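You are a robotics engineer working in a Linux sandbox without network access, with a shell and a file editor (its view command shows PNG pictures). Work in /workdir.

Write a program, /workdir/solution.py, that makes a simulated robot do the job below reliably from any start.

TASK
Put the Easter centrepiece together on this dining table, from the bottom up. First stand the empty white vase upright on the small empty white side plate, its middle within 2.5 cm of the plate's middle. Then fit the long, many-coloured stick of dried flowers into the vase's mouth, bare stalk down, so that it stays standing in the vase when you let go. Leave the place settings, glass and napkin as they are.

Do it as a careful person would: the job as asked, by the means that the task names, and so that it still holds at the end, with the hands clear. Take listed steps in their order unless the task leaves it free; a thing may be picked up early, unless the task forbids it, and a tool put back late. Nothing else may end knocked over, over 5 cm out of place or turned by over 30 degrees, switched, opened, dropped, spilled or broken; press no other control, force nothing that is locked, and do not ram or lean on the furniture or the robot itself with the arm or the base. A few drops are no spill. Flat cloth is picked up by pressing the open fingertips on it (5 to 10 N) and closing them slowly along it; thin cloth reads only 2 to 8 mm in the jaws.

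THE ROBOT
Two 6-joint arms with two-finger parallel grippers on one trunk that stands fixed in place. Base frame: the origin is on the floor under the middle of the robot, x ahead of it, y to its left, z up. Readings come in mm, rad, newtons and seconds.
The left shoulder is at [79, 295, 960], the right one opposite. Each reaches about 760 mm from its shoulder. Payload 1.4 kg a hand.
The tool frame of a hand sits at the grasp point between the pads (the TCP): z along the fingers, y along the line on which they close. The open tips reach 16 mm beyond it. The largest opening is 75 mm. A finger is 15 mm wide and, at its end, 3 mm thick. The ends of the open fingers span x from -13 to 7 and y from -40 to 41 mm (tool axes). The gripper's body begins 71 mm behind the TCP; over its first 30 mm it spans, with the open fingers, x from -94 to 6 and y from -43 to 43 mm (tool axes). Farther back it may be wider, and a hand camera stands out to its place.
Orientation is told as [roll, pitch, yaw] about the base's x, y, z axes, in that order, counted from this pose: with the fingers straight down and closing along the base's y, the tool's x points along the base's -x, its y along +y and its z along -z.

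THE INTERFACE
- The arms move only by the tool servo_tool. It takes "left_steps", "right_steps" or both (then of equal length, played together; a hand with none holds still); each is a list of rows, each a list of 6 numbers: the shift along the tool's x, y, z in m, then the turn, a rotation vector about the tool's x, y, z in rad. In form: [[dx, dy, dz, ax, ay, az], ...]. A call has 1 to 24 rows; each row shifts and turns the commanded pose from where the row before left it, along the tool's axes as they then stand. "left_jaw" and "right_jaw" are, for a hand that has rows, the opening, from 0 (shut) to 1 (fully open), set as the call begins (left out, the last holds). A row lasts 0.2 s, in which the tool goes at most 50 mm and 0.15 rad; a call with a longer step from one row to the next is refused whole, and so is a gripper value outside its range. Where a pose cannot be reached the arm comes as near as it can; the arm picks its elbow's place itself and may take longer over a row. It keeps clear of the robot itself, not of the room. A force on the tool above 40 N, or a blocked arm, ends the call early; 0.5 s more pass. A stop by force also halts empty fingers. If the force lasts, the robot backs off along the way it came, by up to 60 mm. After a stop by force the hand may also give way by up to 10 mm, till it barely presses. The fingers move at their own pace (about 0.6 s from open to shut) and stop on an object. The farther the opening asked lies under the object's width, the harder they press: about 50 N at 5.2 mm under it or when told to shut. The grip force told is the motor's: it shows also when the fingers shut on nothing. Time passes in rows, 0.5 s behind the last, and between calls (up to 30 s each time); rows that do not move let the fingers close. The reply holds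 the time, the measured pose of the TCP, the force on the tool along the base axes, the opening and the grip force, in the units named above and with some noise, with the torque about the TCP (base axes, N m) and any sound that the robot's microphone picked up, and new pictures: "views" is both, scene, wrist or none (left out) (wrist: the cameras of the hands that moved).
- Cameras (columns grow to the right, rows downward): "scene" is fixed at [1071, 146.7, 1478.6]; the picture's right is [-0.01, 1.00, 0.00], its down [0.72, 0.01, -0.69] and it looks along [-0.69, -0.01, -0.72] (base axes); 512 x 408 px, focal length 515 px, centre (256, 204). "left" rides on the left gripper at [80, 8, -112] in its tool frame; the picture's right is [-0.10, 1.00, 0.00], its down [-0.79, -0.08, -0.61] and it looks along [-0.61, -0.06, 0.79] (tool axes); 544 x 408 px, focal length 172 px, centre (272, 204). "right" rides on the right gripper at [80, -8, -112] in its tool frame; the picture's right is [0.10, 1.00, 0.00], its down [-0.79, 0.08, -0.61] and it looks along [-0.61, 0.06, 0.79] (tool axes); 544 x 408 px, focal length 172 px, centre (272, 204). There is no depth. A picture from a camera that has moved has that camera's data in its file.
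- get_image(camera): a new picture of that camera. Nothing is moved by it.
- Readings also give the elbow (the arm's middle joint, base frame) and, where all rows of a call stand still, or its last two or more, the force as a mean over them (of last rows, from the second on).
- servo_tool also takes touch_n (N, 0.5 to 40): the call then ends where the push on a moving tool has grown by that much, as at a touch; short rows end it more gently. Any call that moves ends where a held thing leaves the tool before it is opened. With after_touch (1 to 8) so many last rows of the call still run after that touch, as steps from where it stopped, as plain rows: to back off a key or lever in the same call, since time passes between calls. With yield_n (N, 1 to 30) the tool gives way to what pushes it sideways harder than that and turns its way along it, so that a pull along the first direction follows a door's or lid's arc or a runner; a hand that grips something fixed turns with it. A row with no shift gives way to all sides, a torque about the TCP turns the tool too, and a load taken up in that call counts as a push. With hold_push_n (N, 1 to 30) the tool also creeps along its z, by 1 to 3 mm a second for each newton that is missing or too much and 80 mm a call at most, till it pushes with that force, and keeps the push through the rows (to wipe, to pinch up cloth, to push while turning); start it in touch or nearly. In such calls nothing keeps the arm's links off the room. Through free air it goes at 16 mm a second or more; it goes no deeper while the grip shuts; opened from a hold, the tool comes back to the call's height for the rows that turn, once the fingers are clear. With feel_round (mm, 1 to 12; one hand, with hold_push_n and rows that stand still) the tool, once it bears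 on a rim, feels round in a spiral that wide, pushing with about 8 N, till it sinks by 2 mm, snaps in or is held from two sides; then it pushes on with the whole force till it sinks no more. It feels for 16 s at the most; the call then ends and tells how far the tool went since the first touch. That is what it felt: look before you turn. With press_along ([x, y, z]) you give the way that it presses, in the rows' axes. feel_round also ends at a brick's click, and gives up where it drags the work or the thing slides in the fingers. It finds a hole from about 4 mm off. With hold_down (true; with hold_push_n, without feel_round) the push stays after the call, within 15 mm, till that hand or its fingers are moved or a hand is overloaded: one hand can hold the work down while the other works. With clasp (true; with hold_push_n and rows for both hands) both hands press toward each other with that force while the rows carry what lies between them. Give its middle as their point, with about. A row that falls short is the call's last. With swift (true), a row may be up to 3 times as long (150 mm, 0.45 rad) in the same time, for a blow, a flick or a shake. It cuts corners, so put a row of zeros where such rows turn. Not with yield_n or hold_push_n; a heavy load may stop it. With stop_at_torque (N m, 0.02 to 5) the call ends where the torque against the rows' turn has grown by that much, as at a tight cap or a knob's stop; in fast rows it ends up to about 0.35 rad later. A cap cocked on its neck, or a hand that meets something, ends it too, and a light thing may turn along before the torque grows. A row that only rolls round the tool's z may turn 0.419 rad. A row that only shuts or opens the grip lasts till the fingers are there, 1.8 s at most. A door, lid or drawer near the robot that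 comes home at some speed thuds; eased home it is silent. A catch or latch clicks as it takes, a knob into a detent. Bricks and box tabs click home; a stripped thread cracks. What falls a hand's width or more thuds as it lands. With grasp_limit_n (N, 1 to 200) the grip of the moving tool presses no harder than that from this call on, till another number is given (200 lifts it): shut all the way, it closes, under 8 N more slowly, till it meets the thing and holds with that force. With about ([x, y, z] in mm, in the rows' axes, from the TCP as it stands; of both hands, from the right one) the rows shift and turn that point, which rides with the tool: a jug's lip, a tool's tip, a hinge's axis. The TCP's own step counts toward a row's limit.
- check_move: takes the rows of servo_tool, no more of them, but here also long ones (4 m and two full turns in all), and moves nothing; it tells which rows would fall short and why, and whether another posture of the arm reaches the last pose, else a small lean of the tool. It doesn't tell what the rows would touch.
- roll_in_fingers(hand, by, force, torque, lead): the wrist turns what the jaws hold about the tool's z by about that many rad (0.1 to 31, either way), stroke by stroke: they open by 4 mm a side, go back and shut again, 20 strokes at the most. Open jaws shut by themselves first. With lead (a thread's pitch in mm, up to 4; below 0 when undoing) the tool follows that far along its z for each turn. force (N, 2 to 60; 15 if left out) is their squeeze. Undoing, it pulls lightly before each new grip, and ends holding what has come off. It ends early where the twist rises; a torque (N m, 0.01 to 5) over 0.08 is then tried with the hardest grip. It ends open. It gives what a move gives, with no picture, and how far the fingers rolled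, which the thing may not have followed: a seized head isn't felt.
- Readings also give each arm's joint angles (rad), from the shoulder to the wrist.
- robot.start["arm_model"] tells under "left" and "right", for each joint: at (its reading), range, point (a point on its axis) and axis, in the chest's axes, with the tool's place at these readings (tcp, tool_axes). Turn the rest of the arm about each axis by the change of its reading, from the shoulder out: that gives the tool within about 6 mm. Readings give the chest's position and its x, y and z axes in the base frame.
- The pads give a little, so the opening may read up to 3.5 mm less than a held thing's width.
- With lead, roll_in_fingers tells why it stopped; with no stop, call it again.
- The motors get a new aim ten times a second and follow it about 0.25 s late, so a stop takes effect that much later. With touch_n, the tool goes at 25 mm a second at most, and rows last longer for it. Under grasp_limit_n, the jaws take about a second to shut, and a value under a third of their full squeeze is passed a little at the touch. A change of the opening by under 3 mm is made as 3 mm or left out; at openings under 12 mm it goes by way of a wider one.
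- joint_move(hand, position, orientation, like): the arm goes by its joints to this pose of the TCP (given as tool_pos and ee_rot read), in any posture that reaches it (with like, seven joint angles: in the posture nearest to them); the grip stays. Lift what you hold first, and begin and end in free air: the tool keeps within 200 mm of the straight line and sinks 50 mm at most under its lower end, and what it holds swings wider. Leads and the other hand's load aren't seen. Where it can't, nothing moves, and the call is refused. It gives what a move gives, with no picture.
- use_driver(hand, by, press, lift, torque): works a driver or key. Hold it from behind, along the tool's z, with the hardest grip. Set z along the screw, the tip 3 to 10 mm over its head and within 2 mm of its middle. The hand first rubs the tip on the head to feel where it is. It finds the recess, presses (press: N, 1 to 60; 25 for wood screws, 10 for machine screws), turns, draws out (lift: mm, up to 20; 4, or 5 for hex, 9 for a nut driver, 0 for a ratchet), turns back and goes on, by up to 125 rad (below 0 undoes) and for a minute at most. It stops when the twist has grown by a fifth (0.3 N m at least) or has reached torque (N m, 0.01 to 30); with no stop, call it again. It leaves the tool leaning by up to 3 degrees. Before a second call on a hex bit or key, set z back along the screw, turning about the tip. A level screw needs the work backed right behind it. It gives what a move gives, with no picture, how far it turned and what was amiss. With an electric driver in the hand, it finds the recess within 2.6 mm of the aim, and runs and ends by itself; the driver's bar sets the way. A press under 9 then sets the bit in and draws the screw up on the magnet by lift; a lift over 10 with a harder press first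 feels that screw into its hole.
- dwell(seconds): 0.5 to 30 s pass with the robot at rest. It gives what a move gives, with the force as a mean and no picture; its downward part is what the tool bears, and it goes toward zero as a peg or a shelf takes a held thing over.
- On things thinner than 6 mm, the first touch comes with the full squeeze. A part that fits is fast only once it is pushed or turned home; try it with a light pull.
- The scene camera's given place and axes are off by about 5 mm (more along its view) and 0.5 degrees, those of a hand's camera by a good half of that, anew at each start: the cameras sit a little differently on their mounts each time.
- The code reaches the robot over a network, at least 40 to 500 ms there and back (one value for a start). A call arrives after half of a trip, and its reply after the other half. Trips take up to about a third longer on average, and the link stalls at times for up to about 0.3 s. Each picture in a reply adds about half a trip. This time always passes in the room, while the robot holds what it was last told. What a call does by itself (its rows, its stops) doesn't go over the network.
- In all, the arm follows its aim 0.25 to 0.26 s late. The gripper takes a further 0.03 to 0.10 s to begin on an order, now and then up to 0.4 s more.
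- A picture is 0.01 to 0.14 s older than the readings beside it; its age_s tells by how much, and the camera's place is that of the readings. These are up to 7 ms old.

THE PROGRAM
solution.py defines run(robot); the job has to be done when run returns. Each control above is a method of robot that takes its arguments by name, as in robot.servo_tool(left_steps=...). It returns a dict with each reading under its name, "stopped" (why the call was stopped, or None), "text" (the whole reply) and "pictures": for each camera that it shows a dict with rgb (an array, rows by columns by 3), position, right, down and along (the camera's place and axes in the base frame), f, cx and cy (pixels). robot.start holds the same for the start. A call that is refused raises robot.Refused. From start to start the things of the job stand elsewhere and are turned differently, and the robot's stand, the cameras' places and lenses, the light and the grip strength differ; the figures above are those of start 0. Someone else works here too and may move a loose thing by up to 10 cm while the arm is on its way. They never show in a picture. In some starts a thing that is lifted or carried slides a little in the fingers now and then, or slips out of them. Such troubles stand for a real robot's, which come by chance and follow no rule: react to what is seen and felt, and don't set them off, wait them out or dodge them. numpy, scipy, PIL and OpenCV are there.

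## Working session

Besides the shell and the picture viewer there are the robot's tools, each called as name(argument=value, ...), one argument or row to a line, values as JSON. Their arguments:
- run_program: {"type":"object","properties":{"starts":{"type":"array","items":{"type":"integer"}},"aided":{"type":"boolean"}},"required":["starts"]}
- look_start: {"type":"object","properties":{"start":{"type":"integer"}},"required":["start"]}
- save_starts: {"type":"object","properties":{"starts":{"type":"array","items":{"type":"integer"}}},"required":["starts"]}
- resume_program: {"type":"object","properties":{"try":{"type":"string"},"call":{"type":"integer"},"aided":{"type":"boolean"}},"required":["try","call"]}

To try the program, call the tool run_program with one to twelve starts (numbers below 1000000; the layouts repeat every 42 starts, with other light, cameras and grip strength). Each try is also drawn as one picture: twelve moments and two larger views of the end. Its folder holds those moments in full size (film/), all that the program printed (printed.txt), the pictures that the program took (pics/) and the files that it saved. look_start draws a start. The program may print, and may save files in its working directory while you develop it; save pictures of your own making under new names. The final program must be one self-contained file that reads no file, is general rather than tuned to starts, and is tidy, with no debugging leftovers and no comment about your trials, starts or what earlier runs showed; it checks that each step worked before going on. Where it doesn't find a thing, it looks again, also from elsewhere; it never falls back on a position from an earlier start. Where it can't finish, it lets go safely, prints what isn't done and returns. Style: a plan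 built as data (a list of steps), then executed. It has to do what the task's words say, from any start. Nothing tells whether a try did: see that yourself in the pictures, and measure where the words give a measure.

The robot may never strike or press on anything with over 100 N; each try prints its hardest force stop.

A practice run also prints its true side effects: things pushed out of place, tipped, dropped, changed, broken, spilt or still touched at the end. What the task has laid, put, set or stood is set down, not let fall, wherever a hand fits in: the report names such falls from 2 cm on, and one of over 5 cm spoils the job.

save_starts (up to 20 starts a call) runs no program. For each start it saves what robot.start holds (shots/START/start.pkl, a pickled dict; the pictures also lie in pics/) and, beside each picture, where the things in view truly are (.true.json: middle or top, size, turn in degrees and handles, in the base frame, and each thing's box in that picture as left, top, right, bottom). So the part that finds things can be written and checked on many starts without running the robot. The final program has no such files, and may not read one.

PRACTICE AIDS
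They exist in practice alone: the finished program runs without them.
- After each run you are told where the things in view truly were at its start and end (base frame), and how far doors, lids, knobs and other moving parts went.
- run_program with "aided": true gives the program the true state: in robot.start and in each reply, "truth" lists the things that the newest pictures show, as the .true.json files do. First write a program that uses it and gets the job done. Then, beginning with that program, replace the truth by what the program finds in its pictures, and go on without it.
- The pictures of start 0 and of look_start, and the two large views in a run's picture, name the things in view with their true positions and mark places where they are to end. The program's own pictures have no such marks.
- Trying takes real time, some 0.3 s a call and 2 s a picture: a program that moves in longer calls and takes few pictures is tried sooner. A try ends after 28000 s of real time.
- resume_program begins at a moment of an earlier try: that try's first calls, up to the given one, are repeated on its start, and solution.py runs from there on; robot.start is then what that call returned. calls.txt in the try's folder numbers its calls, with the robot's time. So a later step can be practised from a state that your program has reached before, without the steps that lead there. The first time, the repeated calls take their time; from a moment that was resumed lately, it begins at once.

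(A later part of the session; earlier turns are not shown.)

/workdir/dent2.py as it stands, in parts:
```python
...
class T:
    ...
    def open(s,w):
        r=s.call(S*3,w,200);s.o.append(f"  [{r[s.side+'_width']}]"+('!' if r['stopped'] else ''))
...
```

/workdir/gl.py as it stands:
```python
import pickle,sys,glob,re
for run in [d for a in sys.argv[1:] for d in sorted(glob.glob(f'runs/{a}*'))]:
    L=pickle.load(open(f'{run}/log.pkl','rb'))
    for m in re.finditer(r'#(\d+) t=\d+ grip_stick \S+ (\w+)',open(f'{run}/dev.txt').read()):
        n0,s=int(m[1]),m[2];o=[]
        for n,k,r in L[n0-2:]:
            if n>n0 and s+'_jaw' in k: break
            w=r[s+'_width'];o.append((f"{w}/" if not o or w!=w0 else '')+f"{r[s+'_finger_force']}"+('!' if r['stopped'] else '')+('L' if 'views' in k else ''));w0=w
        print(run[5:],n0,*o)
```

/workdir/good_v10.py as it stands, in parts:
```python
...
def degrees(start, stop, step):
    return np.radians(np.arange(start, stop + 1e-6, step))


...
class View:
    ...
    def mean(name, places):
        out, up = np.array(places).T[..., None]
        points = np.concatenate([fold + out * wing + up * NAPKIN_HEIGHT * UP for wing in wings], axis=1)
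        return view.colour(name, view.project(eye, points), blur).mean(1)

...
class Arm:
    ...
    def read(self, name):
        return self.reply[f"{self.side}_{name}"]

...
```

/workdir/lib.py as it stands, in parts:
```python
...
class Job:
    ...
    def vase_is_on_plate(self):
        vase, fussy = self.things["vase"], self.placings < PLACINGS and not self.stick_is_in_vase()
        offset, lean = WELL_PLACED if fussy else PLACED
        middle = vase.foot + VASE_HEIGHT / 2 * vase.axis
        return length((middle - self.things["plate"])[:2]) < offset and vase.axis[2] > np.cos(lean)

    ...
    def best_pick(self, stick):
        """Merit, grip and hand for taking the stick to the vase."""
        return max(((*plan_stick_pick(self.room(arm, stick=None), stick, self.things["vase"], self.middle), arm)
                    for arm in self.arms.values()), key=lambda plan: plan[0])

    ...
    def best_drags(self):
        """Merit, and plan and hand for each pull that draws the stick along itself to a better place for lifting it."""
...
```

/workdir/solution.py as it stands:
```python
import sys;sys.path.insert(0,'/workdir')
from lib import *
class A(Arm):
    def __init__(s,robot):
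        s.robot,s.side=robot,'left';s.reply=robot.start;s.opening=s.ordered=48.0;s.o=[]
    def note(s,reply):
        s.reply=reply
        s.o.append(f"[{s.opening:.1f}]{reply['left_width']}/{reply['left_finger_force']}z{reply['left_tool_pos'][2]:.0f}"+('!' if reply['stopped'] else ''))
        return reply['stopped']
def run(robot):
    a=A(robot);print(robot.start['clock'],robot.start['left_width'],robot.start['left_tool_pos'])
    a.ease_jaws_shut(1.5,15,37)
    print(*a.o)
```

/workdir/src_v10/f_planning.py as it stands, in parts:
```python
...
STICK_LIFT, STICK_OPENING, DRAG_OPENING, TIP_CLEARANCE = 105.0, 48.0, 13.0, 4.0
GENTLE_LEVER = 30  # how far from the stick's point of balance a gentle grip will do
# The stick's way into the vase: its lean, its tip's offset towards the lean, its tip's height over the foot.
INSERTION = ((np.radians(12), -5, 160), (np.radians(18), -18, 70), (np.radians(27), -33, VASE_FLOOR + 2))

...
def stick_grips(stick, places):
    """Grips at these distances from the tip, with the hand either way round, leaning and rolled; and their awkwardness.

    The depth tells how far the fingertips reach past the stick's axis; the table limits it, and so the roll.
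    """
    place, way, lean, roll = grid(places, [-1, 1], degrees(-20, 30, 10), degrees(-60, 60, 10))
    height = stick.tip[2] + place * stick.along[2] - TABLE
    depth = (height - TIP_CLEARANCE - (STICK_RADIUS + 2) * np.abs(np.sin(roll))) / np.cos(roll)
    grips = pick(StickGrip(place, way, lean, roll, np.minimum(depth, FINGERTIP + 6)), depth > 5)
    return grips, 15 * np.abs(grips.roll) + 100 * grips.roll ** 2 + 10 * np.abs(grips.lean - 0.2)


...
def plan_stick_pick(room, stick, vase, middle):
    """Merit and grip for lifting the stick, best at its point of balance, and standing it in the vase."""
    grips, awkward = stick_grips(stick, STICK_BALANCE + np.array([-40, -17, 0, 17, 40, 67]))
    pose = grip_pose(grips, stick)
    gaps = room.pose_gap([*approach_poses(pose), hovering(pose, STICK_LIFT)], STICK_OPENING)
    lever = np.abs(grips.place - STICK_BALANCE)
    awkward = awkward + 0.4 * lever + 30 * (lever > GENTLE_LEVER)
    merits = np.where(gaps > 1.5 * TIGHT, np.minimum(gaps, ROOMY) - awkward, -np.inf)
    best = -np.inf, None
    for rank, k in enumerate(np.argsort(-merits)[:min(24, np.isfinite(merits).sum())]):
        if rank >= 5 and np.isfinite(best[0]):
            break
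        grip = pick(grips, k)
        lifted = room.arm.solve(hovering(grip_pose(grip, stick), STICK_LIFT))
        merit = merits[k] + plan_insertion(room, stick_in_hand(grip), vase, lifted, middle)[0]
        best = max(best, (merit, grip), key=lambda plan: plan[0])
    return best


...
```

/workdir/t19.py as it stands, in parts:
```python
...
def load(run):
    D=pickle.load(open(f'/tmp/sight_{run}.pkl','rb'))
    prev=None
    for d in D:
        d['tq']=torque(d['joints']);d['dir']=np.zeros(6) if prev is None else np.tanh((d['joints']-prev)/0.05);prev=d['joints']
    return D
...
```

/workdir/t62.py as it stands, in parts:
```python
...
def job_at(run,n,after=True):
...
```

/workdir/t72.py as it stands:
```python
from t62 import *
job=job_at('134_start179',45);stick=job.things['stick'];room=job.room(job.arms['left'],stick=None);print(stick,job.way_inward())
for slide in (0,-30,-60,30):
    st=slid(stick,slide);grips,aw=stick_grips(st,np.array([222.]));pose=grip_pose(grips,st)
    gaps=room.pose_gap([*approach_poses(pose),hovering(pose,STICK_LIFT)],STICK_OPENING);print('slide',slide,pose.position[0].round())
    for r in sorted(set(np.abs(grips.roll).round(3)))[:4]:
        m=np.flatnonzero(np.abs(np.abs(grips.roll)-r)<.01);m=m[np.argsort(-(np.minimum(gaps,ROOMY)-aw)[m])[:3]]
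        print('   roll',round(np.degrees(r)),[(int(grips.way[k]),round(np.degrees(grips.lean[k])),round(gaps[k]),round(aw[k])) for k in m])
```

```bash
cd /workdir && cp good_v10.py solution.py && cat > t73.py <<'EOF'
import pickle,sys,glob,re,os,numpy as np
for run in sorted(glob.glob('runs/1*')):
    if not os.path.exists(f'{run}/log.pkl') or not os.path.exists(f'{run}/dev.txt'): continue
    L=pickle.load(open(f'{run}/log.pkl','rb'));txt=open(f'{run}/dev.txt').read()
    for m in re.finditer(r'#(\d+) t=\d+ grip_stick \S+ (\w+) tcp (\[.*?\])',txt):
        n0,s=int(m[1]),m[2]
        h=re.findall(r'hold (\[.*?\]) (\[.*?\]) tilt (\d+)',txt[:m.start()])
        if not h: continue
        o,a=np.array(eval(h[-1][0])),np.array(eval(h[-1][1]));tilt=float(h[-1][2]);lean=np.degrees(np.arcsin(-a[2]))
        roll=np.degrees(np.arccos(min(1,np.cos(np.radians(tilt))/np.cos(np.radians(lean)))))
        f=[r[s+'_finger_force'] for n,k,r in L]
        print(run[5:],f'place {-o@a:.0f} way {np.sign(a[0]):.0f} lean {lean:.0f} roll {roll:.0f} z {eval(m[3])[2]} w {L[n0-1][2][s+"_width"]} before {np.mean(f[n0-4:n0]):.2f} after {np.mean(f[n0:n0+8]):.2f}')
EOF
python3 t73.py
```

```text
104_start123 place 205 way -1 lean 10 roll 2 z 777 w 28.9 before 1.68 after 1.74
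104_start128 place 209 way 1 lean 20 roll 10 z 781 w 29.4 before 1.10 after 0.10
104_start128 place 209 way 1 lean 20 roll 10 z 781 w 27.3 before 3.55 after 3.62
104_start230 place 205 way -1 lean 10 roll 2 z 779 w 29.3 before 1.65 after 1.61
104_start231 place 205 way -1 lean 10 roll 2 z 777 w 29.2 before 1.75 after 1.20
104_start232 place 205 way -1 lean 0 roll 0 z 778 w 28.8 before 1.83 after 1.77
104_start233 place 205 way 1 lean 10 roll 2 z 779 w 28.7 before 1.37 after 1.41
104_start234 place 207 way 1 lean 20 roll 2 z 779 w 28.6 before 1.88 after 1.49
104_start235 place 205 way -1 lean 10 roll 11 z 781 w 28.9 before 1.60 after 1.94
104_start236 place 207 way 1 lean 20 roll 2 z 778 w 29.6 before 1.42 after 1.51
104_start237 place 205 way -1 lean 0 roll 10 z 782 w 29.7 before 1.15 after 0.98
104_start238 place 207 way 1 lean 20 roll 2 z 779 w 29.2 before 1.35 after 1.31
104_start240 place 206 way -1 lean 10 roll 20 z 781 w 27.7 before 1.32 after 0.60
104_start240 place 289 way -1 lean 0 roll 20 z 780 w 25.5 before 2.93 after 2.14
107_start141 place 205 way -1 lean 10 roll 2 z 778 w 29.7 before 1.50 after 1.15
107_start143 place 205 way -1 lean 10 roll 11 z 780 w 26.1 before 1.85 after 2.15
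108_start131 place 207 way 1 lean 20 roll 2 z 779 w 29.4 before 1.50 after 1.18
108_start133 place 205 way -1 lean 10 roll 2 z 777 w 30.1 before 1.40 after 1.23
108_start135 place 205 way -1 lean 10 roll 10 z 780 w 29.0 before 1.58 after 1.38
108_start142 place 205 way -1 lean 10 roll 2 z 777 w 29.5 before 1.72 after 1.59
108_start144 place 205 way 1 lean 10 roll 2 z 778 w 29.3 before 1.52 after 1.50
108_start148 place 205 way -1 lean 0 roll 0 z 778 w 29.2 before 1.40 after 1.46
111_start142 place 181 way -1 lean -20 roll 32 z 837 w 27.9 before 1.35 after 0.36
111_start142 place 205 way -1 lean -20 roll 42 z 831 w 30.1 before 2.05 after 2.14
112_start131 place 207 way 1 lean 20 roll 2 z 781 w 29.6 before 1.32 after 1.06
112_start133 place 205 way -1 lean 10 roll 2 z 777 w 30.0 before 1.40 after 1.20
112_start135 place 205 way -1 lean 10 roll 10 z 782 w 28.8 before 1.27 after 1.24
112_start142 place 205 way -1 lean 10 roll 2 z 778 w 28.8 before 1.60 after 1.84
112_start142 place 255 way -1 lean 20 roll 29 z 783 w 24.5 before 2.90 after 2.74
112_start144 place 205 way 1 lean 10 roll 2 z 779 w 28.8 before 1.45 after 1.52
112_start144 place 209 way 1 lean 20 roll 23 z 798 w 30.8 before 1.57 after 1.76
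112_start148 place 205 way -1 lean 0 roll 0 z 778 w 30.2 before 1.18 after 1.08
112_start148 place 260 way -1 lean 20 roll 10 z 775 w 28.5 before 4.50 after 4.51
117_start11 place 206 way -1 lean 10 roll 21 z 784 w 27.5 before 1.38 after 0.60
117_start11 place 206 way -1 lean 10 roll 20 z 785 w 26.9 before 2.17 after 1.01
117_start154 place 222 way 1 lean 10 roll 2 z 778 w 29.7 before 1.52 after 1.56
117_start155 place 222 way -1 lean 10 roll 2 z 779 w 29.3 before 1.32 after 1.14
117_start156 place 239 way -1 lean 0 roll 20 z 783 w 27.4 before 1.85 after 0.72
117_start158 place 228 way 1 lean 30 roll 8 z 783 w 28.8 before 1.68 after 1.56
117_start160 place 222 way -1 lean 10 roll 2 z 779 w 29.4 before 1.50 after 1.20
117_start162 place 223 way -1 lean 10 roll 21 z 783 w 27.5 before 1.55 after 1.14
117_start2 place 225 way 1 lean 20 roll 10 z 782 w 29.2 before 1.35 after 1.26
117_start3 place 211 way 1 lean 30 roll 8 z 782 w 29.4 before 1.40 after 1.14
117_start3 place 239 way -1 lean 10 roll 10 z 781 w 30.2 before 2.77 after 2.85
117_start32 place 209 way 1 lean 20 roll 10 z 783 w 29.1 before 1.32 after 0.45
117_start32 place 226 way 1 lean 30 roll 0 z 778 w 29.5 before 1.55 after 1.52
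117_start6 place 224 way 1 lean 20 roll 2 z 780 w 29.7 before 1.32 after 1.10
117_start9 place 222 way -1 lean 0 roll 20 z 782 w 27.8 before 1.35 after 0.93
119_start168 place 222 way -1 lean 10 roll 2 z 779 w 29.4 before 1.42 after 1.40
119_start170 place 243 way 1 lean 30 roll 0 z 778 w 29.0 before 1.35 after 1.51
121_start168 place 222 way 1 lean 10 roll 0 z 780 w 29.7 before 1.15 after 1.02
134_start179 place 206 way -1 lean 10 roll 21 z 784 w 27.0 before 1.40 after 0.70
134_start179 place 206 way -1 lean 10 roll 21 z 783 w 25.3 before 1.88 after 2.17
134_start246 place 222 way -1 lean 0 roll 20 z 782 w 27.7 before 1.75 after 1.55
134_start250 place 206 way -1 lean 10 roll 20 z 782 w 27.6 before 1.58 after 0.56
134_start250 place 223 way -1 lean 10 roll 21 z 784 w 26.8 before 1.82 after 2.00
134_start251 place 223 way -1 lean 10 roll 20 z 785 w 27.4 before 1.50 after 1.54
```

```bash
cd /workdir && cat t62.py; time python3 t72.py
```

```text
"""rebuild a Job at a logged look"""
from t60 import *
import lib
def job_at(run,n,after=True):
    looks=pickle.load(open(f'runs/{run}/looks.pkl','rb'));L=[l for l in looks if l['n']<=n][-1];L0=looks[0]
    class R: start=dict(L0['reply'],pictures={c:dict(sh,rgb=cv2.imdecode(sh['rgb'],-1)) for c,sh in L0['shots'].items()})
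    job=Job(R);job.rig.errors=L['errors2' if after else 'errors'];job.rig.covariance=L['cov'];job.views=views_of(L,job.rig.errors)[1]
    job.things=dict(L['things2' if after else 'things']);job.holding,job.held,job.seen=L['holding'],L['held'],L['seen']
    for a in job.arms.values(): a.reply=L['reply'];a.aim=a.read_joints()
    job.arm=job.arms.get(L['side']);job.middle=runner_middle([v for v in job.views if v.camera=='scene'][0],job.things['plate']);job.L=L
    return job
Stick(tip=array([782.88809832, 295.78116664, 775.5       ]), along=array([-0.69017073, -0.72364657,  0.        ])) 6.495262411720181
slide 0 [635. 135. 786.]
   roll 0 [(-1, 10, -21, 0), (1, 10, -21, 0), (1, 20, -21, 1)]
   roll 10 [(1, 30, 19, 9), (-1, 20, 1, 7), (-1, 10, -5, 6)]
   roll 20 [(1, 10, 27, 18), (-1, 0, 27, 19), (1, 20, 26, 19)]
slide -30 [615. 114. 786.]
   roll 0 [(-1, 10, -21, 0), (1, 10, -21, 0), (1, 20, -21, 1)]
   roll 10 [(1, 30, 9, 9), (-1, 10, -1, 6), (-1, 30, -17, 9)]
   roll 20 [(-1, 0, 22, 19), (1, 10, 16, 18), (1, 20, 5, 19)]
slide -60 [594.  92. 786.]
   roll 0 [(1, 10, -21, 0), (-1, 20, -21, 1), (1, 20, -21, 1)]
   roll 10 [(1, 30, 11, 9), (-1, 0, 6, 8), (1, 20, 3, 7)]
   roll 20 [(1, 0, 10, 19), (-1, -10, 6, 21), (-1, 0, 1, 19)]
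slide 30 [656. 157. 786.]
   roll 0 [(-1, 10, -21, 0), (1, 10, -21, 0), (1, 20, -21, 1)]
   roll 10 [(-1, 20, 21, 7), (-1, 30, 3, 9), (-1, 10, -21, 6)]
   roll 20 [(1, 20, 47, 19), (1, 30, 36, 21), (-1, 10, 32, 18)]
real	0m1.130s
user	0m1.141s
sys	0m0.119s
```

```bash
cd /workdir && sed -i 's/place, way, lean, roll = grid(places, \[-1, 1\], degrees(-20, 30, 10), degrees(-60, 60, 10))/place, way, lean, roll = grid(places, [-1, 1], degrees(-20, 30, 10), np.r_[degrees(-60, 60, 10), degrees(-15, 15, 30)])/' src/f_planning.py && sh build.sh && python3 t72.py; cat src/b_kinematics.py | head -70; grep -n "STICK_" src/a_head.py
```

```text
Stick(tip=array([782.88809832, 295.78116664, 775.5       ]), along=array([-0.69017073, -0.72364657,  0.        ])) 6.495262411720181
slide 0 [635. 135. 786.]
   roll 0 [(-1, 10, -21, 0), (1, 10, -21, 0), (1, 20, -21, 1)]
   roll 10 [(1, 30, 19, 9), (-1, 20, 1, 7), (-1, 10, -5, 6)]
   roll 15 [(1, 20, 29, 12), (-1, 10, 24, 11), (1, 30, 19, 14)]
   roll 20 [(1, 10, 27, 18), (-1, 0, 27, 19), (1, 20, 26, 19)]
slide -30 [615. 114. 786.]
   roll 0 [(-1, 10, -21, 0), (1, 10, -21, 0), (1, 20, -21, 1)]
   roll 10 [(1, 30, 9, 9), (-1, 10, -1, 6), (-1, 30, -17, 9)]
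   roll 15 [(-1, 0, 25, 13), (1, 20, 9, 12), (1, 30, 1, 14)]
   roll 20 [(-1, 0, 22, 19), (1, 10, 16, 18), (1, 20, 5, 19)]
slide -60 [594.  92. 786.]
   roll 0 [(1, 10, -21, 0), (-1, 20, -21, 1), (1, 20, -21, 1)]
   roll 10 [(1, 30, 11, 9), (-1, 0, 6, 8), (1, 20, 3, 7)]
   roll 15 [(-1, -10, 11, 15), (-1, 0, 6, 13), (1, 10, 3, 11)]
   roll 20 [(1, 0, 10, 19), (-1, -10, 6, 21), (-1, 0, 1, 19)]
slide 30 [656. 157. 786.]
   roll 0 [(-1, 10, -21, 0), (1, 10, -21, 0), (1, 20, -21, 1)]
   roll 10 [(-1, 20, 21, 7), (-1, 30, 3, 9), (-1, 10, -21, 6)]
   roll 15 [(1, 30, 41, 14), (-1, 10, 35, 11), (-1, 20, 17, 12)]
   roll 20 [(1, 20, 47, 19), (1, 30, 36, 21), (-1, 10, 32, 18)]


# ---------------------------------------------------------------- kinematics

BASES = {"left": np.array([60.0, 300.0, 960.0]), "right": np.array([60.0, -300.0, 960.0])}
FINGERS_DOWN = np.diag([-1.0, 1.0, -1.0])
SHOULDER, UPPER_ARM, FOREARM, WRIST = 20.0, 264.0, np.hypot(245, 60), 74.0
ELBOW_BEND = np.arctan2(245, 60) - np.pi / 2
WRIST_TO_TCP = np.array([44.0, 0.0, 166.3])
# The elbow is kept a little short of straight.
JOINT_LOW = np.array([-2.5, -1.536, 0.4, -1.536, -1.536, -2.059])
JOINT_HIGH = np.array([2.5, 2.059, 3.054, 1.536, 1.536, 2.059])

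Pose = namedtuple("Pose", "position rotation")


def inverse(base, pose):
    """The joint angles for each pose; one that is out of reach gets a straight elbow."""
    wrist = pose.position - pose.rotation @ WRIST_TO_TCP - base
    pan = bearing(wrist)
    m = turn(2, -pan) @ pose.rotation @ FINGERS_DOWN
    pitch = np.arctan2(m[..., 0, 2], m[..., 2, 2])
    out = length(wrist[..., :2]) - SHOULDER + WRIST * np.sin(pitch)
    up = wrist[..., 2] + WRIST * np.cos(pitch)
    span = np.hypot(out, up)
    bend = np.arccos(np.clip((span ** 2 - UPPER_ARM ** 2 - FOREARM ** 2) / (2 * UPPER_ARM * FOREARM), -1, 1))
    shoulder = np.arctan2(out, up) - np.arctan2(FOREARM * np.sin(bend), UPPER_ARM + FOREARM * np.cos(bend))
    elbow = bend - ELBOW_BEND
    return np.stack([pan, shoulder, elbow, pitch - shoulder - elbow + np.pi,
                     np.arcsin(np.clip(-m[..., 1, 2], -1, 1)), np.arctan2(m[..., 1, 0], m[..., 1, 1])], -1)


def joint_margin(joints):
    """The least angle to a limit; the last bend of the elbow adds little reach, so it counts for less."""
    return np.minimum((joints - JOINT_LOW) * [1, 1, 0.22, 1, 1, 1], JOINT_HIGH - joints).min(-1)


def within_limits(joints):
    return np.clip(joints, JOINT_LOW - [0, 0, 0.1, 0, 0, 0], JOINT_HIGH)


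def skeleton(base, joints):
    """The places of shoulder, elbow, the forearm's end and the wrist, and the tool's pose."""
    pan, shoulder, elbow, flex, side, roll = np.moveaxis(joints, -1, 0)
    places = [base + SHOULDER * heading(pan)]
    for size, lean in ((UPPER_ARM, shoulder), (FOREARM, shoulder + elbow + ELBOW_BEND),
                       (WRIST, shoulder + elbow + flex)):
        places.append(places[-1] + size * vector(np.sin(lean) * np.cos(pan), np.sin(lean) * np.sin(pan), np.cos(lean)))
    rotation = turn(2, pan) @ turn(1, shoulder + elbow + flex - np.pi) @ turn(0, side) @ turn(2, roll) @ FINGERS_DOWN
    return places, Pose(places[-1] + rotation @ WRIST_TO_TCP, rotation)


def forward(base, joints):
    return skeleton(base, joints)[1]


def in_base(pose, points):
    return pose.position[..., None, :] + points @ np.swapaxes(pose.rotation, -1, -2)


def carried(pose, held):
    """A thing that is given in the tool's frame, in the base frame."""
    return type(held)(pose.position + apply(pose.rotation, held[0]), apply(pose.rotation, held[1]))
24:STICK_LENGTH, STICK_RADIUS, STICK_BALANCE = 358.0, 15.5, 222.0
26:STICK_BANDS = (("straw", 0, 113, 4.5), ("purple", 113, 179, 11.7), ("magenta", 179, 212, 11.7),
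```

```bash
cd /workdir && python3 - <<'EOF'
p='src/f_planning.py';s=open(p).read()
s=s.replace("np.r_[degrees(-60, 60, 10), degrees(-15, 15, 30)])","np.r_[degrees(-60, 60, 10), np.radians([-15, 15])])")
s=s.replace("awkward = awkward + 0.4 * lever + 30 * (lever > GENTLE_LEVER)","awkward = awkward + np.where(lever > GENTLE_LEVER, 30 + 0.4 * lever, 0.75 * lever)")
open(p,'w').write(s)
EOF
diff src/f_planning.py src_v10/f_planning.py; sh build.sh; cp dev.py solution.py
```

```text
261c261
<     place, way, lean, roll = grid(places, [-1, 1], degrees(-20, 30, 10), np.r_[degrees(-60, 60, 10), np.radians([-15, 15])])
---
>     place, way, lean, roll = grid(places, [-1, 1], degrees(-20, 30, 10), degrees(-60, 60, 10))
309c309
<     awkward = awkward + np.where(lever > GENTLE_LEVER, 30 + 0.4 * lever, 0.75 * lever)
---
>     awkward = awkward + 0.4 * lever + 30 * (lever > GENTLE_LEVER)
```

run_program(
  starts=[11,179,250,240,156,9,246,251],
  aided=true,
)

```text
start 11: the program ran to its end; ended at 369 s after 215 calls; force stops 0; side effects: none; picture: runs/136_start11/film.png
truly, at the start (base frame, mm): vase middle [731.0, 199.0, 820.0], turned 112.0 degrees; side plate middle [559.0, -64.0, 768.0], turned 135.0 degrees; dried flower palm middle [500.0, 12.0, 775.0], turned -135.0 degrees; soup spoon middle [277.0, 223.0, 766.0], turned -42.0 degrees; tall glass middle [423.0, 76.0, 828.0], turned 135.0 degrees; soup plate middle [452.0, 322.0, 784.0], turned 126.0 degrees; boiled egg half middle [466.0, 309.0, 777.0], turned 39.0 degrees; folded daffodil napkin middle [444.0, 45.0, 837.0], turned -133.0 degrees; glass charger plate middle [453.0, 325.0, 770.0], turned -154.0 degrees; sausage slice middle [457.0, 353.0, 773.0], turned 135.0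 degrees; fork middle [561.0, 498.0, 766.0], turned -48.0 degrees
truly, at the end (base frame, mm): vase middle [562.0, -66.0, 824.0], turned 106.0 degrees; side plate middle [559.0, -64.0, 768.0], turned 135.0 degrees; dried flower palm middle [612.0, -45.0, 926.0], turned 20.0 degrees; vase top [562.0, -66.0, 770.0], turned 106.0 degrees; boiled egg half middle [466.0, 309.0, 777.0], turned 39.0 degrees; soup plate middle [452.0, 322.0, 784.0], turned 126.0 degrees; glass charger plate middle [453.0, 325.0, 770.0], turned -154.0 degrees; sausage slice middle [457.0, 353.0, 773.0], turned 135.0 degrees; tall glass middle [423.0, 76.0, 828.0], turned 135.0 degrees; folded daffodil napkin middle [444.0, 45.0, 837.0], turned -133.0 degrees; fork middle [561.0, 498.0, 766.0], turned -48.0 degrees; soup spoon middle [277.0, 223.0, 766.0], turned -42.0 degrees; fork middle [753.0, -262.0, 766.0], turned 137.0 degrees; tall glass middle [859.0, 504.0, 828.0], turned 135.0 degrees; folded daffodil napkin middle [888.0, 485.0, 837.0], turned -140.0 degrees
Setback: the fingers have too little hold on the stick

start 179: the program ran to its end; ended at 274 s after 142 calls; force stops 0; side effects: none; picture: runs/136_start179/film.png
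truly, at the start (base frame, mm): vase middle [731.0, 199.0, 820.0], turned 112.0 degrees; side plate middle [559.0, -64.0, 768.0], turned 135.0 degrees; dried flower palm middle [500.0, 12.0, 775.0], turned -135.0 degrees; soup spoon middle [277.0, 223.0, 766.0], turned -42.0 degrees; tall glass middle [423.0, 76.0, 828.0], turned 135.0 degrees; folded daffodil napkin middle [444.0, 45.0, 837.0], turned -133.0 degrees; soup plate middle [452.0, 322.0, 784.0], turned 126.0 degrees; boiled egg half middle [466.0, 309.0, 777.0], turned 39.0 degrees; glass charger plate middle [453.0, 325.0, 770.0], turned -154.0 degrees; sausage slice middle [457.0, 353.0, 773.0], turned 135.0 degrees; fork middle [561.0, 498.0, 766.0], turned -48.0 degrees
truly, at the end (base frame, mm): vase middle [561.0, -66.0, 824.0], turned 107.0 degrees; side plate middle [559.0, -64.0, 768.0], turned 135.0 degrees; dried flower palm middle [590.0, -21.0, 926.0], turned 59.0 degrees; vase top [561.0, -66.0, 770.0], turned 107.0 degrees; boiled egg half middle [466.0, 309.0, 777.0], turned 39.0 degrees; soup plate middle [452.0, 322.0, 784.0], turned 126.0 degrees; glass charger plate middle [453.0, 325.0, 770.0], turned -154.0 degrees; sausage slice middle [457.0, 353.0, 773.0], turned 135.0 degrees; tall glass middle [423.0, 76.0, 828.0], turned 135.0 degrees; soup spoon middle [277.0, 223.0, 766.0], turned -42.0 degrees; folded daffodil napkin middle [444.0, 45.0, 837.0], turned -133.0 degrees; fork middle [561.0, 498.0, 766.0], turned -48.0 degrees; fork middle [753.0, -262.0, 766.0], turned 137.0 degrees

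start 250: the program ran to its end; ended at 292 s after 142 calls; force stops 0; side effects: none; picture: runs/136_start250/film.png
truly, at the start (base frame, mm): vase middle [716.0, 166.0, 820.0], turned 39.0 degrees; side plate middle [559.0, -64.0, 768.0], turned 135.0 degrees; dried flower palm middle [500.0, 12.0, 775.0], turned -135.0 degrees; soup spoon middle [277.0, 223.0, 766.0], turned -42.0 degrees; tall glass middle [423.0, 76.0, 828.0], turned 135.0 degrees; folded daffodil napkin middle [444.0, 45.0, 837.0], turned -133.0 degrees; soup plate middle [452.0, 322.0, 784.0], turned 126.0 degrees; boiled egg half middle [466.0, 309.0, 777.0], turned 39.0 degrees; glass charger plate middle [453.0, 325.0, 770.0], turned -154.0 degrees; sausage slice middle [457.0, 353.0, 773.0], turned 135.0 degrees
truly, at the end (base frame, mm): vase middle [559.0, -67.0, 824.0], turned 16.0 degrees; side plate middle [559.0, -64.0, 768.0], turned 135.0 degrees; dried flower palm middle [587.0, -21.0, 925.0], turned 61.0 degrees; vase top [559.0, -67.0, 770.0], turned 16.0 degrees; boiled egg half middle [466.0, 309.0, 777.0], turned 39.0 degrees; soup plate middle [452.0, 322.0, 784.0], turned 126.0 degrees; glass charger plate middle [453.0, 325.0, 770.0], turned -154.0 degrees; sausage slice middle [457.0, 353.0, 773.0], turned 135.0 degrees; tall glass middle [423.0, 76.0, 828.0], turned 135.0 degrees; soup spoon middle [277.0, 223.0, 766.0], turned -42.0 degrees; folded daffodil napkin middle [444.0, 45.0, 837.0], turned -133.0 degrees; fork middle [561.0, 498.0, 766.0], turned -48.0 degrees; fork middle [753.0, -262.0, 766.0], turned 137.0 degrees
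Setback: stopped in row 12 (left hand): the held thing left the tool; the commanded pose is now the measured one

start 240: the program ran to its end; ended at 421 s after 192 calls; force stops 0; side effects: none; picture: runs/136_start240/film.png
truly, at the start (base frame, mm): vase middle [781.0, 228.0, 820.0], turned -137.0 degrees; side plate middle [559.0, -64.0, 768.0], turned 135.0 degrees; dried flower palm middle [500.0, 12.0, 775.0], turned -135.0 degrees; tall glass middle [423.0, 76.0, 828.0], turned 135.0 degrees; folded daffodil napkin middle [444.0, 45.0, 837.0], turned -133.0 degrees; soup spoon middle [277.0, 223.0, 766.0], turned -42.0 degrees; sausage slice middle [457.0, 353.0, 773.0], turned 135.0 degrees; soup plate middle [452.0, 322.0, 784.0], turned 126.0 degrees; glass charger plate middle [453.0, 325.0, 770.0], turned -154.0 degrees; boiled egg half middle [466.0, 309.0, 777.0], turned 39.0 degrees; fork middle [561.0, 498.0, 766.0], turned -48.0 degrees
truly, at the end (base frame, mm): vase middle [561.0, -60.0, 824.0], turned -132.0 degrees; side plate middle [559.0, -63.0, 768.0], turned 135.0 degrees; dried flower palm middle [601.0, -24.0, 926.0], turned 45.0 degrees; vase top [561.0, -60.0, 770.0], turned -132.0 degrees; boiled egg half middle [466.0, 309.0, 777.0], turned 39.0 degrees; soup plate middle [452.0, 322.0, 784.0], turned 126.0 degrees; glass charger plate middle [453.0, 325.0, 770.0], turned -154.0 degrees; sausage slice middle [457.0, 353.0, 773.0], turned 135.0 degrees; tall glass middle [423.0, 76.0, 828.0], turned 135.0 degrees; soup spoon middle [277.0, 223.0, 766.0], turned -42.0 degrees; folded daffodil napkin middle [444.0, 45.0, 837.0], turned -133.0 degrees; fork middle [561.0, 498.0, 766.0], turned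 -48.0 degrees; fork middle [753.0, -262.0, 766.0], turned 137.0 degrees

start 156: the program ran to its end; ended at 412 s after 186 calls; force stops 0; side effects: none; picture: runs/136_start156/film.png
truly, at the start (base frame, mm): vase middle [781.0, 228.0, 820.0], turned -137.0 degrees; side plate middle [559.0, -64.0, 768.0], turned 135.0 degrees; dried flower palm middle [500.0, 12.0, 775.0], turned -135.0 degrees; vase top [781.0, 228.0, 766.0], turned -137.0 degrees; soup spoon middle [277.0, 223.0, 766.0], turned -42.0 degrees; tall glass middle [423.0, 76.0, 828.0], turned 135.0 degrees; folded daffodil napkin middle [444.0, 45.0, 837.0], turned -133.0 degrees; soup plate middle [452.0, 322.0, 784.0], turned 126.0 degrees; boiled egg half middle [466.0, 309.0, 777.0], turned 39.0 degrees; glass charger plate middle [453.0, 325.0, 770.0], turned -154.0 degrees; sausage slice middle [457.0, 353.0, 773.0], turned 135.0 degrees; fork middle [561.0, 498.0, 766.0], turned -48.0 degrees
truly, at the end (base frame, mm): vase middle [558.0, -63.0, 824.0], turned 175.0 degrees; side plate middle [559.0, -64.0, 768.0], turned 135.0 degrees; dried flower palm middle [601.0, -33.0, 928.0], turned 31.0 degrees; vase top [558.0, -63.0, 770.0], turned 175.0 degrees; boiled egg half middle [466.0, 309.0, 777.0], turned 39.0 degrees; soup plate middle [452.0, 322.0, 784.0], turned 126.0 degrees; glass charger plate middle [453.0, 325.0, 770.0], turned -154.0 degrees; sausage slice middle [457.0, 353.0, 773.0], turned 135.0 degrees; soup spoon middle [277.0, 223.0, 766.0], turned -42.0 degrees; tall glass middle [423.0, 76.0, 828.0], turned 135.0 degrees; folded daffodil napkin middle [444.0, 45.0, 837.0], turned -133.0 degrees; fork middle [561.0, 498.0, 766.0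], turned -48.0 degrees; fork middle [753.0, -262.0, 766.0], turned 137.0 degrees
Setback: the fingers have too little hold on the stick

start 9: the program ran to its end; ended at 255 s after 128 calls; force stops 0; side effects: none; picture: runs/136_start9/film.png
truly, at the start (base frame, mm): vase middle [724.0, 187.0, 820.0], turned 48.0 degrees; side plate middle [559.0, -64.0, 768.0], turned 135.0 degrees; dried flower palm middle [500.0, 12.0, 775.0], turned -135.0 degrees; vase top [724.0, 187.0, 766.0], turned 48.0 degrees; soup spoon middle [277.0, 223.0, 766.0], turned -42.0 degrees; tall glass middle [423.0, 76.0, 828.0], turned 135.0 degrees; folded daffodil napkin middle [444.0, 45.0, 837.0], turned -133.0 degrees; soup plate middle [452.0, 322.0, 784.0], turned 126.0 degrees; boiled egg half middle [466.0, 309.0, 777.0], turned 39.0 degrees; glass charger plate middle [453.0, 325.0, 770.0], turned -154.0 degrees; sausage slice middle [457.0, 353.0, 773.0], turned 135.0 degrees
truly, at the end (base frame, mm): vase middle [561.0, -63.0, 824.0], turned 31.0 degrees; side plate middle [559.0, -64.0, 768.0], turned 135.0 degrees; dried flower palm middle [606.0, -34.0, 926.0], turned 34.0 degrees; vase top [561.0, -63.0, 770.0], turned 31.0 degrees; boiled egg half middle [466.0, 309.0, 777.0], turned 39.0 degrees; soup plate middle [452.0, 322.0, 784.0], turned 126.0 degrees; glass charger plate middle [453.0, 325.0, 770.0], turned -154.0 degrees; sausage slice middle [457.0, 353.0, 773.0], turned 135.0 degrees; tall glass middle [423.0, 76.0, 828.0], turned 135.0 degrees; folded daffodil napkin middle [444.0, 45.0, 837.0], turned -133.0 degrees; fork middle [561.0, 498.0, 766.0], turned -48.0 degrees; soup spoon middle [277.0, 223.0, 766.0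], turned -42.0 degrees; fork middle [753.0, -262.0, 766.0], turned 137.0 degrees; tall glass middle [859.0, 504.0, 828.0], turned 135.0 degrees; folded daffodil napkin middle [888.0, 485.0, 837.0], turned -140.0 degrees

start 246: the program ran to its end; ended at 290 s after 119 calls; force stops 0; side effects: none; picture: runs/136_start246/film.png
truly, at the start (base frame, mm): vase middle [723.0, 175.0, 820.0], turned -137.0 degrees; side plate middle [559.0, -64.0, 768.0], turned 135.0 degrees; dried flower palm middle [500.0, 12.0, 775.0], turned -135.0 degrees; vase top [723.0, 175.0, 766.0], turned -137.0 degrees; soup spoon middle [277.0, 223.0, 766.0], turned -42.0 degrees; tall glass middle [423.0, 76.0, 828.0], turned 135.0 degrees; soup plate middle [452.0, 322.0, 784.0], turned 126.0 degrees; boiled egg half middle [466.0, 309.0, 777.0], turned 39.0 degrees; folded daffodil napkin middle [444.0, 45.0, 837.0], turned -133.0 degrees; glass charger plate middle [453.0, 325.0, 770.0], turned -154.0 degrees; sausage slice middle [457.0, 353.0, 773.0], turned 135.0 degrees; fork middle [561.0, 498.0, 766.0], turned -48.0 degrees
truly, at the end (base frame, mm): vase middle [558.0, -65.0, 824.0], turned -126.0 degrees; side plate middle [559.0, -64.0, 768.0], turned 135.0 degrees; dried flower palm middle [601.0, -36.0, 928.0], turned 32.0 degrees; vase top [558.0, -65.0, 770.0], turned -126.0 degrees; boiled egg half middle [466.0, 309.0, 777.0], turned 39.0 degrees; soup plate middle [452.0, 322.0, 784.0], turned 126.0 degrees; glass charger plate middle [453.0, 325.0, 770.0], turned -154.0 degrees; sausage slice middle [457.0, 353.0, 773.0], turned 135.0 degrees; tall glass middle [423.0, 76.0, 828.0], turned 135.0 degrees; folded daffodil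 napkin middle [444.0, 45.0, 837.0], turned -133.0 degrees; fork middle [561.0, 498.0, 766.0], turned -48.0 degrees; soup spoon middle [277.0, 223.0, 766.0], turned -42.0 degrees; fork middle [753.0, -262.0, 766.0], turned 137.0 degrees; tall glass middle [859.0, 504.0, 828.0], turned 135.0 degrees; folded daffodil napkin middle [888.0, 485.0, 837.0], turned -140.0 degrees; sausage slice middle [865.0, -57.0, 773.0], turned 135.0 degrees

start 251: the program ran to its end; ended at 253 s after 127 calls; force stops 0; side effects: none; picture: runs/136_start251/film.png
truly, at the start (base frame, mm): vase middle [716.0, 181.0, 820.0], turned -70.0 degrees; side plate middle [559.0, -64.0, 768.0], turned 135.0 degrees; dried flower palm middle [500.0, 12.0, 775.0], turned -135.0 degrees; tall glass middle [423.0, 76.0, 828.0], turned 135.0 degrees; folded daffodil napkin middle [444.0, 45.0, 837.0], turned -133.0 degrees; sausage slice middle [457.0, 353.0, 773.0], turned 135.0 degrees; soup plate middle [452.0, 322.0, 784.0], turned 126.0 degrees; soup spoon middle [277.0, 223.0, 766.0], turned -42.0 degrees; glass charger plate middle [453.0, 325.0, 770.0], turned -154.0 degrees; boiled egg half middle [466.0, 309.0, 777.0], turned 39.0 degrees; fork middle [561.0, 498.0, 766.0], turned -48.0 degrees
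truly, at the end (base frame, mm): vase middle [563.0, -67.0, 824.0], turned -77.0 degrees; side plate middle [560.0, -65.0, 768.0], turned 137.0 degrees; dried flower palm middle [609.0, -43.0, 928.0], turned 27.0 degrees; vase top [563.0, -67.0, 770.0], turned -77.0 degrees; boiled egg half middle [466.0, 309.0, 777.0], turned 39.0 degrees; soup plate middle [452.0, 322.0, 784.0], turned 126.0 degrees; glass charger plate middle [453.0, 325.0, 770.0], turned -154.0 degrees; sausage slice middle [457.0, 353.0, 773.0], turned 135.0 degrees; tall glass middle [423.0, 76.0, 828.0], turned 135.0 degrees; folded daffodil napkin middle [444.0, 45.0, 837.0], turned -133.0 degrees; fork middle [561.0, 498.0, 766.0], turned -48.0 degrees; soup spoon middle [277.0, 223.0, 766.0], turned -42.0 degrees; fork middle [753.0, -262.0, 766.0], turned 137.0 degrees; tall glass middle [859.0, 504.0, 828.0], turned 135.0 degrees; folded daffodil napkin middle [888.0, 485.0, 837.0], turned -140.0 degrees
```

```bash
cd /workdir && cp good_v10.py solution.py; python3 t73.py | grep ^136; python3 gl.py 136 | cut -c1-260; for s in 11 156; do grep -E "straddle|hold |grip_stick|drag_stick|SETBACK" runs/136_start$s/dev.txt | cut -c1-200; echo; done
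```

```text
136_start11 place 222 way -1 lean 0 roll 20 z 783 w 27.5 before 1.53 after 0.70
136_start11 place 222 way -1 lean 0 roll 20 z 783 w 26.5 before 1.72 after 1.35
136_start156 place 222 way -1 lean 0 roll 20 z 781 w 27.4 before 1.62 after 0.61
136_start156 place 223 way -1 lean 10 roll 16 z 782 w 27.8 before 1.67 after 1.80
136_start179 place 223 way -1 lean 10 roll 16 z 780 w 28.1 before 1.45 after 1.44
136_start240 place 223 way -1 lean 10 roll 21 z 782 w 26.8 before 1.65 after 1.91
136_start246 place 223 way -1 lean 10 roll 16 z 781 w 29.3 before 1.33 after 0.94
136_start250 place 223 way -1 lean 10 roll 15 z 784 w 28.1 before 1.62 after 1.59
136_start251 place 223 way -1 lean 10 roll 15 z 782 w 27.8 before 2.05 after 1.96
136_start9 place 222 way -1 lean 0 roll 20 z 783 w 27.4 before 1.32 after 1.38
136_start11 87 27.5/1.5 1.7 27.2/0.6 0.9 0.6 0.5 0.6 1.1 0.3 1.0 0.3 0.6 0.4 0.3 0.9 0.6 0.9 0.7 1.2 0.0
136_start11 174 26.5/1.8 1.8 1.6 1.7 1.6 0.7 0.9 1.5 1.2 1.6 0.9 1.6 1.2 1.4 1.3 0.8 1.2 1.2 1.5L 1.2 1.1 1.7 1.0 1.2 1.6L 1.6 1.8 1.3 1.1 1.5 1.7L 1.9 1.4 1.4 1.0
136_start156 84 27.4/1.6 1.5 0.0 0.9 1.1 0.9 0.6 0.5 0.4 0.5 1.1 1.0 1.2 1.0 0.6 1.0
136_start156 146 27.8/1.7 1.4 1.7 1.9 1.9 1.7 1.4 2.1 1.8 1.9 1.6 2.2 1.9 1.8 1.8 2.2 1.8 1.9 1.8L 1.6 1.7 1.8 2.4 1.5 2.1L 1.9 1.6 1.9 1.7 2.0 2.0L 1.9 2.3 1.5 1.2
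136_start179 95 28.1/1.0 1.4 1.1 1.5 1.7 1.1 1.5 1.6 1.6 1.4 1.6 0.9 1.3 1.2 1.3 1.4 1.3 1.0 1.1L 1.4 1.1 1.3 1.9 28.0/0.8 0.4L 0.4 1.2 0.9 28.1/1.0 0.7 1.2L 1.1 1.0 0.8 1.5 0.9 0.6L 1.2 0.6 0.6 28.0/0.2
136_start240 151 26.8/1.8 1.8 26.9/1.6 1.9 1.9 2.4 1.8 2.1 2.0 1.6 2.1 1.9 2.0 2.0 1.9 1.7 1.8 2.3 2.0L 2.5 1.7 2.4 1.9 2.1 2.2L 2.1 1.7 1.8 2.0 2.1 1.5L 1.7 2.0 1.5 26.7/0.6
136_start246 78 29.3/1.5 1.4 1.3 0.6 0.4 1.2 1.1 0.9 1.3 0.7 1.0 1.0 1.1 1.2 0.5 1.3 1.4 1.1 0.7L 1.2 0.6 0.8 1.4 1.2 1.0L 1.2 1.7 0.8 0.6 0.9 0.8L 1.4 1.3 0.7 0.9
136_start250 100 28.1/1.5 1.8 2.0 2.0 1.2 1.9 1.3 1.5 1.4 1.4 1.1 1.5 1.4 1.5 1.8 1.7 1.5 2.0 1.3L 1.7 1.2 1.4 1.5 1.4 2.2 1.5L 1.6 1.4 1.7 1.8 1.1 1.5L 1.4 1.7 1.6 1.3
136_start251 86 27.8/1.9 2.2 2.6 1.7 2.1 1.6 2.1 1.9 1.5 2.2 1.9 1.4 1.6 1.8 1.9 1.9 1.6 2.6 1.5L 1.8 2.1 1.9 2.3 1.3 1.2L 1.3 2.1 1.6 1.3 2.0 1.8L 1.8 1.8 1.9 1.7
136_start9 87 27.4/1.3 1.2 0.9 1.7 1.4 1.2 1.8 1.2 1.4 1.4 1.5 1.6 1.5 1.7 1.5 1.4 1.3 1.0 1.2L 1.5 1.5 1.5 1.4 1.7 1.3L 1.2 1.3 1.3 1.8 2.0 1.2L 1.5 1.8 1.5 0.7
#10 t=38 straddle 0.0s left tcp [729, 153, 861] miss [0, 1, -1] q [-0.21, 1.15, 0.82, 0.18, -0.06, -0.04] w 52.0 g 0.0 F [-13.2, 3.6, 0.2]
       hold [93, 45, 45] [-0.84, 0.0, -0.54] tilt 57
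#12 t=41 take_hold 0.0s left tcp [731, 153, 865] miss [3, 1, 2] q [-0.21, 1.15, 0.8, 0.18, -0.06, -0.04] w 11.2 g 52.6 F [-1.3, 0.0, 1.6]
#43 t=124 drag_stick 6.6s left tcp [666, 215, 892] miss [-1, 2, -5] q [-0.14, 1.07, 0.64, 0.88, 0.19, 0.96] w 13.3 g 0.0 F [-6.2, 0.6, -3.4]
#54 t=159 straddle 0.0s left tcp [624, 127, 785] miss [0, -2, 0] q [-0.31, 1.09, 1.01, 0.72, -0.14, -1.98] w 47.9 g 0.0 F [-2.8, 2.3, 2.2]
       hold [222, 0, 10] [-1.0, 0.0, -0.0] tilt 20
#87 t=190 take_hold 0.0s left tcp [624, 127, 783] miss [0, -2, -2] q [-0.31, 1.1, 1.01, 0.71, -0.14, -1.98] w 27.5 g 1.7 F [0.5, -0.9, 0.5]
#87 t=190 grip_stick 0.1s left tcp [624, 127, 783] miss [0, -2, -2] q [-0.31, 1.1, 1.01, 0.71, -0.14, -1.98] w 27.5 g 1.7 F [0.5, -0.9, 0.5]
   SETBACK the fingers have too little hold on the stick
#121 t=249 straddle 0.0s left tcp [625, 136, 784] miss [-1, 0, -1] q [-0.31, 1.11, 0.96, 0.76, -0.14, -1.98] w 47.9 g 0.0 F [2.1, 0.2, 2.0]
       hold [222, 0, 10] [-1.0, 0.0, -0.0] tilt 20
   SETBACK stopped in row 1 (left hand): the held thing left the tool; the commanded pose is now the measured one
#174 t=299 take_hold 0.0s left tcp [628, 133, 783] miss [0, 0, 0] q [-0.31, 1.12, 0.96, 0.74, -0.14, -1.98] w 26.5 g 1.8 F [0.9, 0.2, 0.0]
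#174 t=299 grip_stick 0.1s left tcp [628, 133, 783] miss [0, 0, 0] q [-0.31, 1.12, 0.96, 0.74, -0.14, -1.98] w 26.5 g 1.8 F [0.9, 0.2, 0.0]

#10 t=42 straddle 0.0s left tcp [775, 272, 882] miss [0, -1, 1] q [-0.1, 1.28, 0.69, -0.13, 0.24, 0.07] w 52.2 g 0.0 F [-10.5, 1.0, 2.1]
       hold [118, -45, 26] [-0.97, 0.0, -0.26] tilt 75
#12 t=45 take_hold 0.0s left tcp [776, 274, 884] miss [1, 1, 3] q [-0.1, 1.28, 0.68, -0.13, 0.24, 0.06] w 10.7 g 54.0 F [-7.2, 0.7, 2.1]
#49 t=155 drag_stick 7.5s left tcp [651, 196, 896] miss [-1, 1, 0] q [-0.24, 0.9, 1.05, 0.53, 0.43, 1.01] w 13.3 g 0.1 F [10.6, -3.1, -0.2]
#60 t=195 straddle 0.0s left tcp [630, 144, 787] miss [1, 0, 1] q [-0.3, 1.18, 0.9, 0.74, -0.14, -1.98] w 48.1 g 0.0 F [1.9, 0.2, 1.5]
       hold [222, 0, 10] [-1.0, 0.0, -0.0] tilt 20
#84 t=224 take_hold 0.0s left tcp [629, 144, 781] miss [1, 0, -2] q [-0.3, 1.19, 0.88, 0.75, -0.14, -1.98] w 27.4 g 1.5 F [-1.3, 0.2, 1.3]
#84 t=224 grip_stick 0.0s left tcp [629, 144, 781] miss [1, 0, -2] q [-0.3, 1.19, 0.88, 0.75, -0.14, -1.98] w 27.4 g 1.5 F [-1.3, 0.2, 1.3]
   SETBACK the fingers have too little hold on the stick
#114 t=291 straddle 0.0s left tcp [630, 145, 786] miss [2, -1, 1] q [-0.35, 1.21, 0.86, 0.75, 0.06, -1.95] w 48.1 g 0.1 F [0.9, -0.9, 1.0]
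       hold [219, 0, 48] [-0.98, 0.0, -0.17] tilt 19
   SETBACK stopped in row 1 (left hand): the held thing left the tool; the commanded pose is now the measured one
#146 t=331 take_hold 0.0s left tcp [630, 144, 782] miss [0, 0, 0] q [-0.35, 1.22, 0.86, 0.75, 0.06, -1.95] w 27.8 g 1.4 F [0.0, -0.5, -0.4]
#146 t=331 grip_stick 0.1s left tcp [630, 144, 782] miss [0, 0, 0] q [-0.35, 1.22, 0.86, 0.75, 0.06, -1.95] w 27.8 g 1.4 F [0.0, -0.5, -0.4]
```

```bash
cd /workdir && python3 - <<'EOF'
p='src/f_planning.py';s=open(p).read()
s=s.replace("awkward = awkward + np.where(lever > GENTLE_LEVER, 30 + 0.4 * lever, 0.75 * lever)","awkward = awkward + 0.4 * lever + 30 * (lever > GENTLE_LEVER) + 15 * (grips.depth < SURE_DEPTH)")
s=s.replace("GENTLE_LEVER = 30  # how far from the stick's point of balance a gentle grip will do\n","GENTLE_LEVER = 30  # how far from the stick's point of balance a gentle grip will do\nSURE_DEPTH = 6.5  # how far past the stick's axis the fingertips have to reach for a sure hold\n")
open(p,'w').write(s)
EOF
diff src/f_planning.py src_v10/f_planning.py; sh build.sh; cat > t74.py <<'EOF'
from t62 import *
import re,glob,time
for run in sorted(glob.glob('runs/136*'))+sorted(glob.glob('runs/134*')):
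    txt=open(run+'/dev.txt').read();run=run[5:]
    rel=txt.index(' release ');g=txt.index('grip_stick')
    ns=[int(m[1]) for m in re.finditer(r'#(\d+) t=\d+ survey',txt[rel:g])]
    for n in ns:
        job=job_at(run,n);job.leeway=0;st=job.things['stick']
        if not job.vase_is_on_plate(): continue
        t=time.time();m,d=job.best_drags();me,gr,arm=job.best_pick(st)
        print(run,n,(st.tip+179*st.along).round()[:2],'drags',[round(x[0].stroke) for x in d],round(m) if np.isfinite(m) else m,'now',round(me) if np.isfinite(me) else me,gr and (gr.place,gr.way,round(np.degrees(gr.lean)),round(np.degrees(gr.roll)),round(gr.depth,1)),f'{time.time()-t:.1f}s',flush=True)
EOF
timeout 500 python3 t74.py | sed 's/np.float64//g;s/np.int64//g'
```

```text
25d24
< SURE_DEPTH = 6.5  # how far past the stick's axis the fingertips have to reach for a sure hold
262c261
<     place, way, lean, roll = grid(places, [-1, 1], degrees(-20, 30, 10), np.r_[degrees(-60, 60, 10), np.radians([-15, 15])])
---
>     place, way, lean, roll = grid(places, [-1, 1], degrees(-20, 30, 10), degrees(-60, 60, 10))
310c309
<     awkward = awkward + 0.4 * lever + 30 * (lever > GENTLE_LEVER) + 15 * (grips.depth < SURE_DEPTH)
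---
>     awkward = awkward + 0.4 * lever + 30 * (lever > GENTLE_LEVER)
136_start11 31 [497.  13.] drags [240] 45 now -2 ((289.0), (-1), 20, 10, (8.6)) 2.2s
136_start11 46 [656. 161.] drags [] 51 now 54 ((205.0), (-1), 10, 15, (7.2)) 0.9s
136_start156 37 [499.  13.] drags [240] 45 now -3 ((289.0), (-1), 20, 10, (8.6)) 2.1s
136_start156 52 [661. 173.] drags [] 51 now 55 ((222.0), (-1), 10, 15, (7.2)) 0.5s
136_start179 32 [498.  14.] drags [240] 46 now -3 ((289.0), (-1), 20, 10, (8.6)) 2.3s
136_start179 47 [664. 168.] drags [] 54 now 54 ((205.0), (-1), 10, 15, (7.2)) 0.5s
136_start240 68 [501.   6.] drags [60, 135, 45] -9 now -15 ((289.0), (-1), 20, 15, (7.2)) 3.7s
136_start240 84 [544.  48.] drags [195] 30 now -inf None 2.0s
136_start240 98 [646. 145.] drags [] 33 now 43 ((205.0), (-1), 10, 15, (7.2)) 1.0s
136_start240 112 [670. 158.] drags [30] 31 now 32 ((222.0), (-1), 10, 20, (5.9)) 0.7s
136_start246 33 [502.  14.] drags [240] 40 now -2 ((289.0), (-1), 20, 10, (8.6)) 2.2s
136_start246 48 [666. 169.] drags [] 56 now 56 ((222.0), (-1), 10, 15, (7.2)) 0.6s
136_start250 52 [499.  12.] drags [240] 48 now -3 ((289.0), (-1), 20, 10, (8.6)) 2.2s
136_start250 67 [667. 164.] drags [] 51 now 53 ((222.0), (-1), 10, 15, (7.2)) 0.5s
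136_start251 31 [500.  12.] drags [240] 43 now -3 ((289.0), (-1), 20, 10, (8.6)) 2.3s
136_start251 46 [663. 163.] drags [] 53 now 54 ((205.0), (-1), 10, 15, (7.2)) 0.5s
136_start9 33 [502.  11.] drags [240] 49 now -2 ((289.0), (-1), 20, 10, (8.6)) 2.3s
136_start9 48 [667. 169.] drags [] 54 now 54 ((205.0), (-1), 10, 15, (7.2)) 0.9s
134_start179 30 [497.  14.] drags [240] 45 now -2 ((289.0), (-1), 20, 10, (8.6)) 2.3s
134_start179 45 [659. 166.] drags [] 53 now 54 ((205.0), (-1), 10, 15, (7.2)) 0.9s
134_start246 31 [503.  11.] drags [240] 42 now -2 ((289.0), (-1), 20, 10, (8.6)) 2.2s
134_start246 46 [666. 166.] drags [] 55 now 55 ((222.0), (-1), 10, 15, (7.2)) 0.9s
134_start250 30 [499.  11.] drags [240] 48 now -3 ((289.0), (-1), 20, 10, (8.6)) 2.2s
134_start250 45 [664. 166.] drags [] 53 now 54 ((205.0), (-1), 10, 15, (7.2)) 0.5s
134_start251 51 [499.  11.] drags [240] 48 now -3 ((289.0), (-1), 20, 10, (8.6)) 2.2s
134_start251 66 [666. 166.] drags [] 54 now 56 ((222.0), (-1), 10, 15, (7.2)) 0.5s
```

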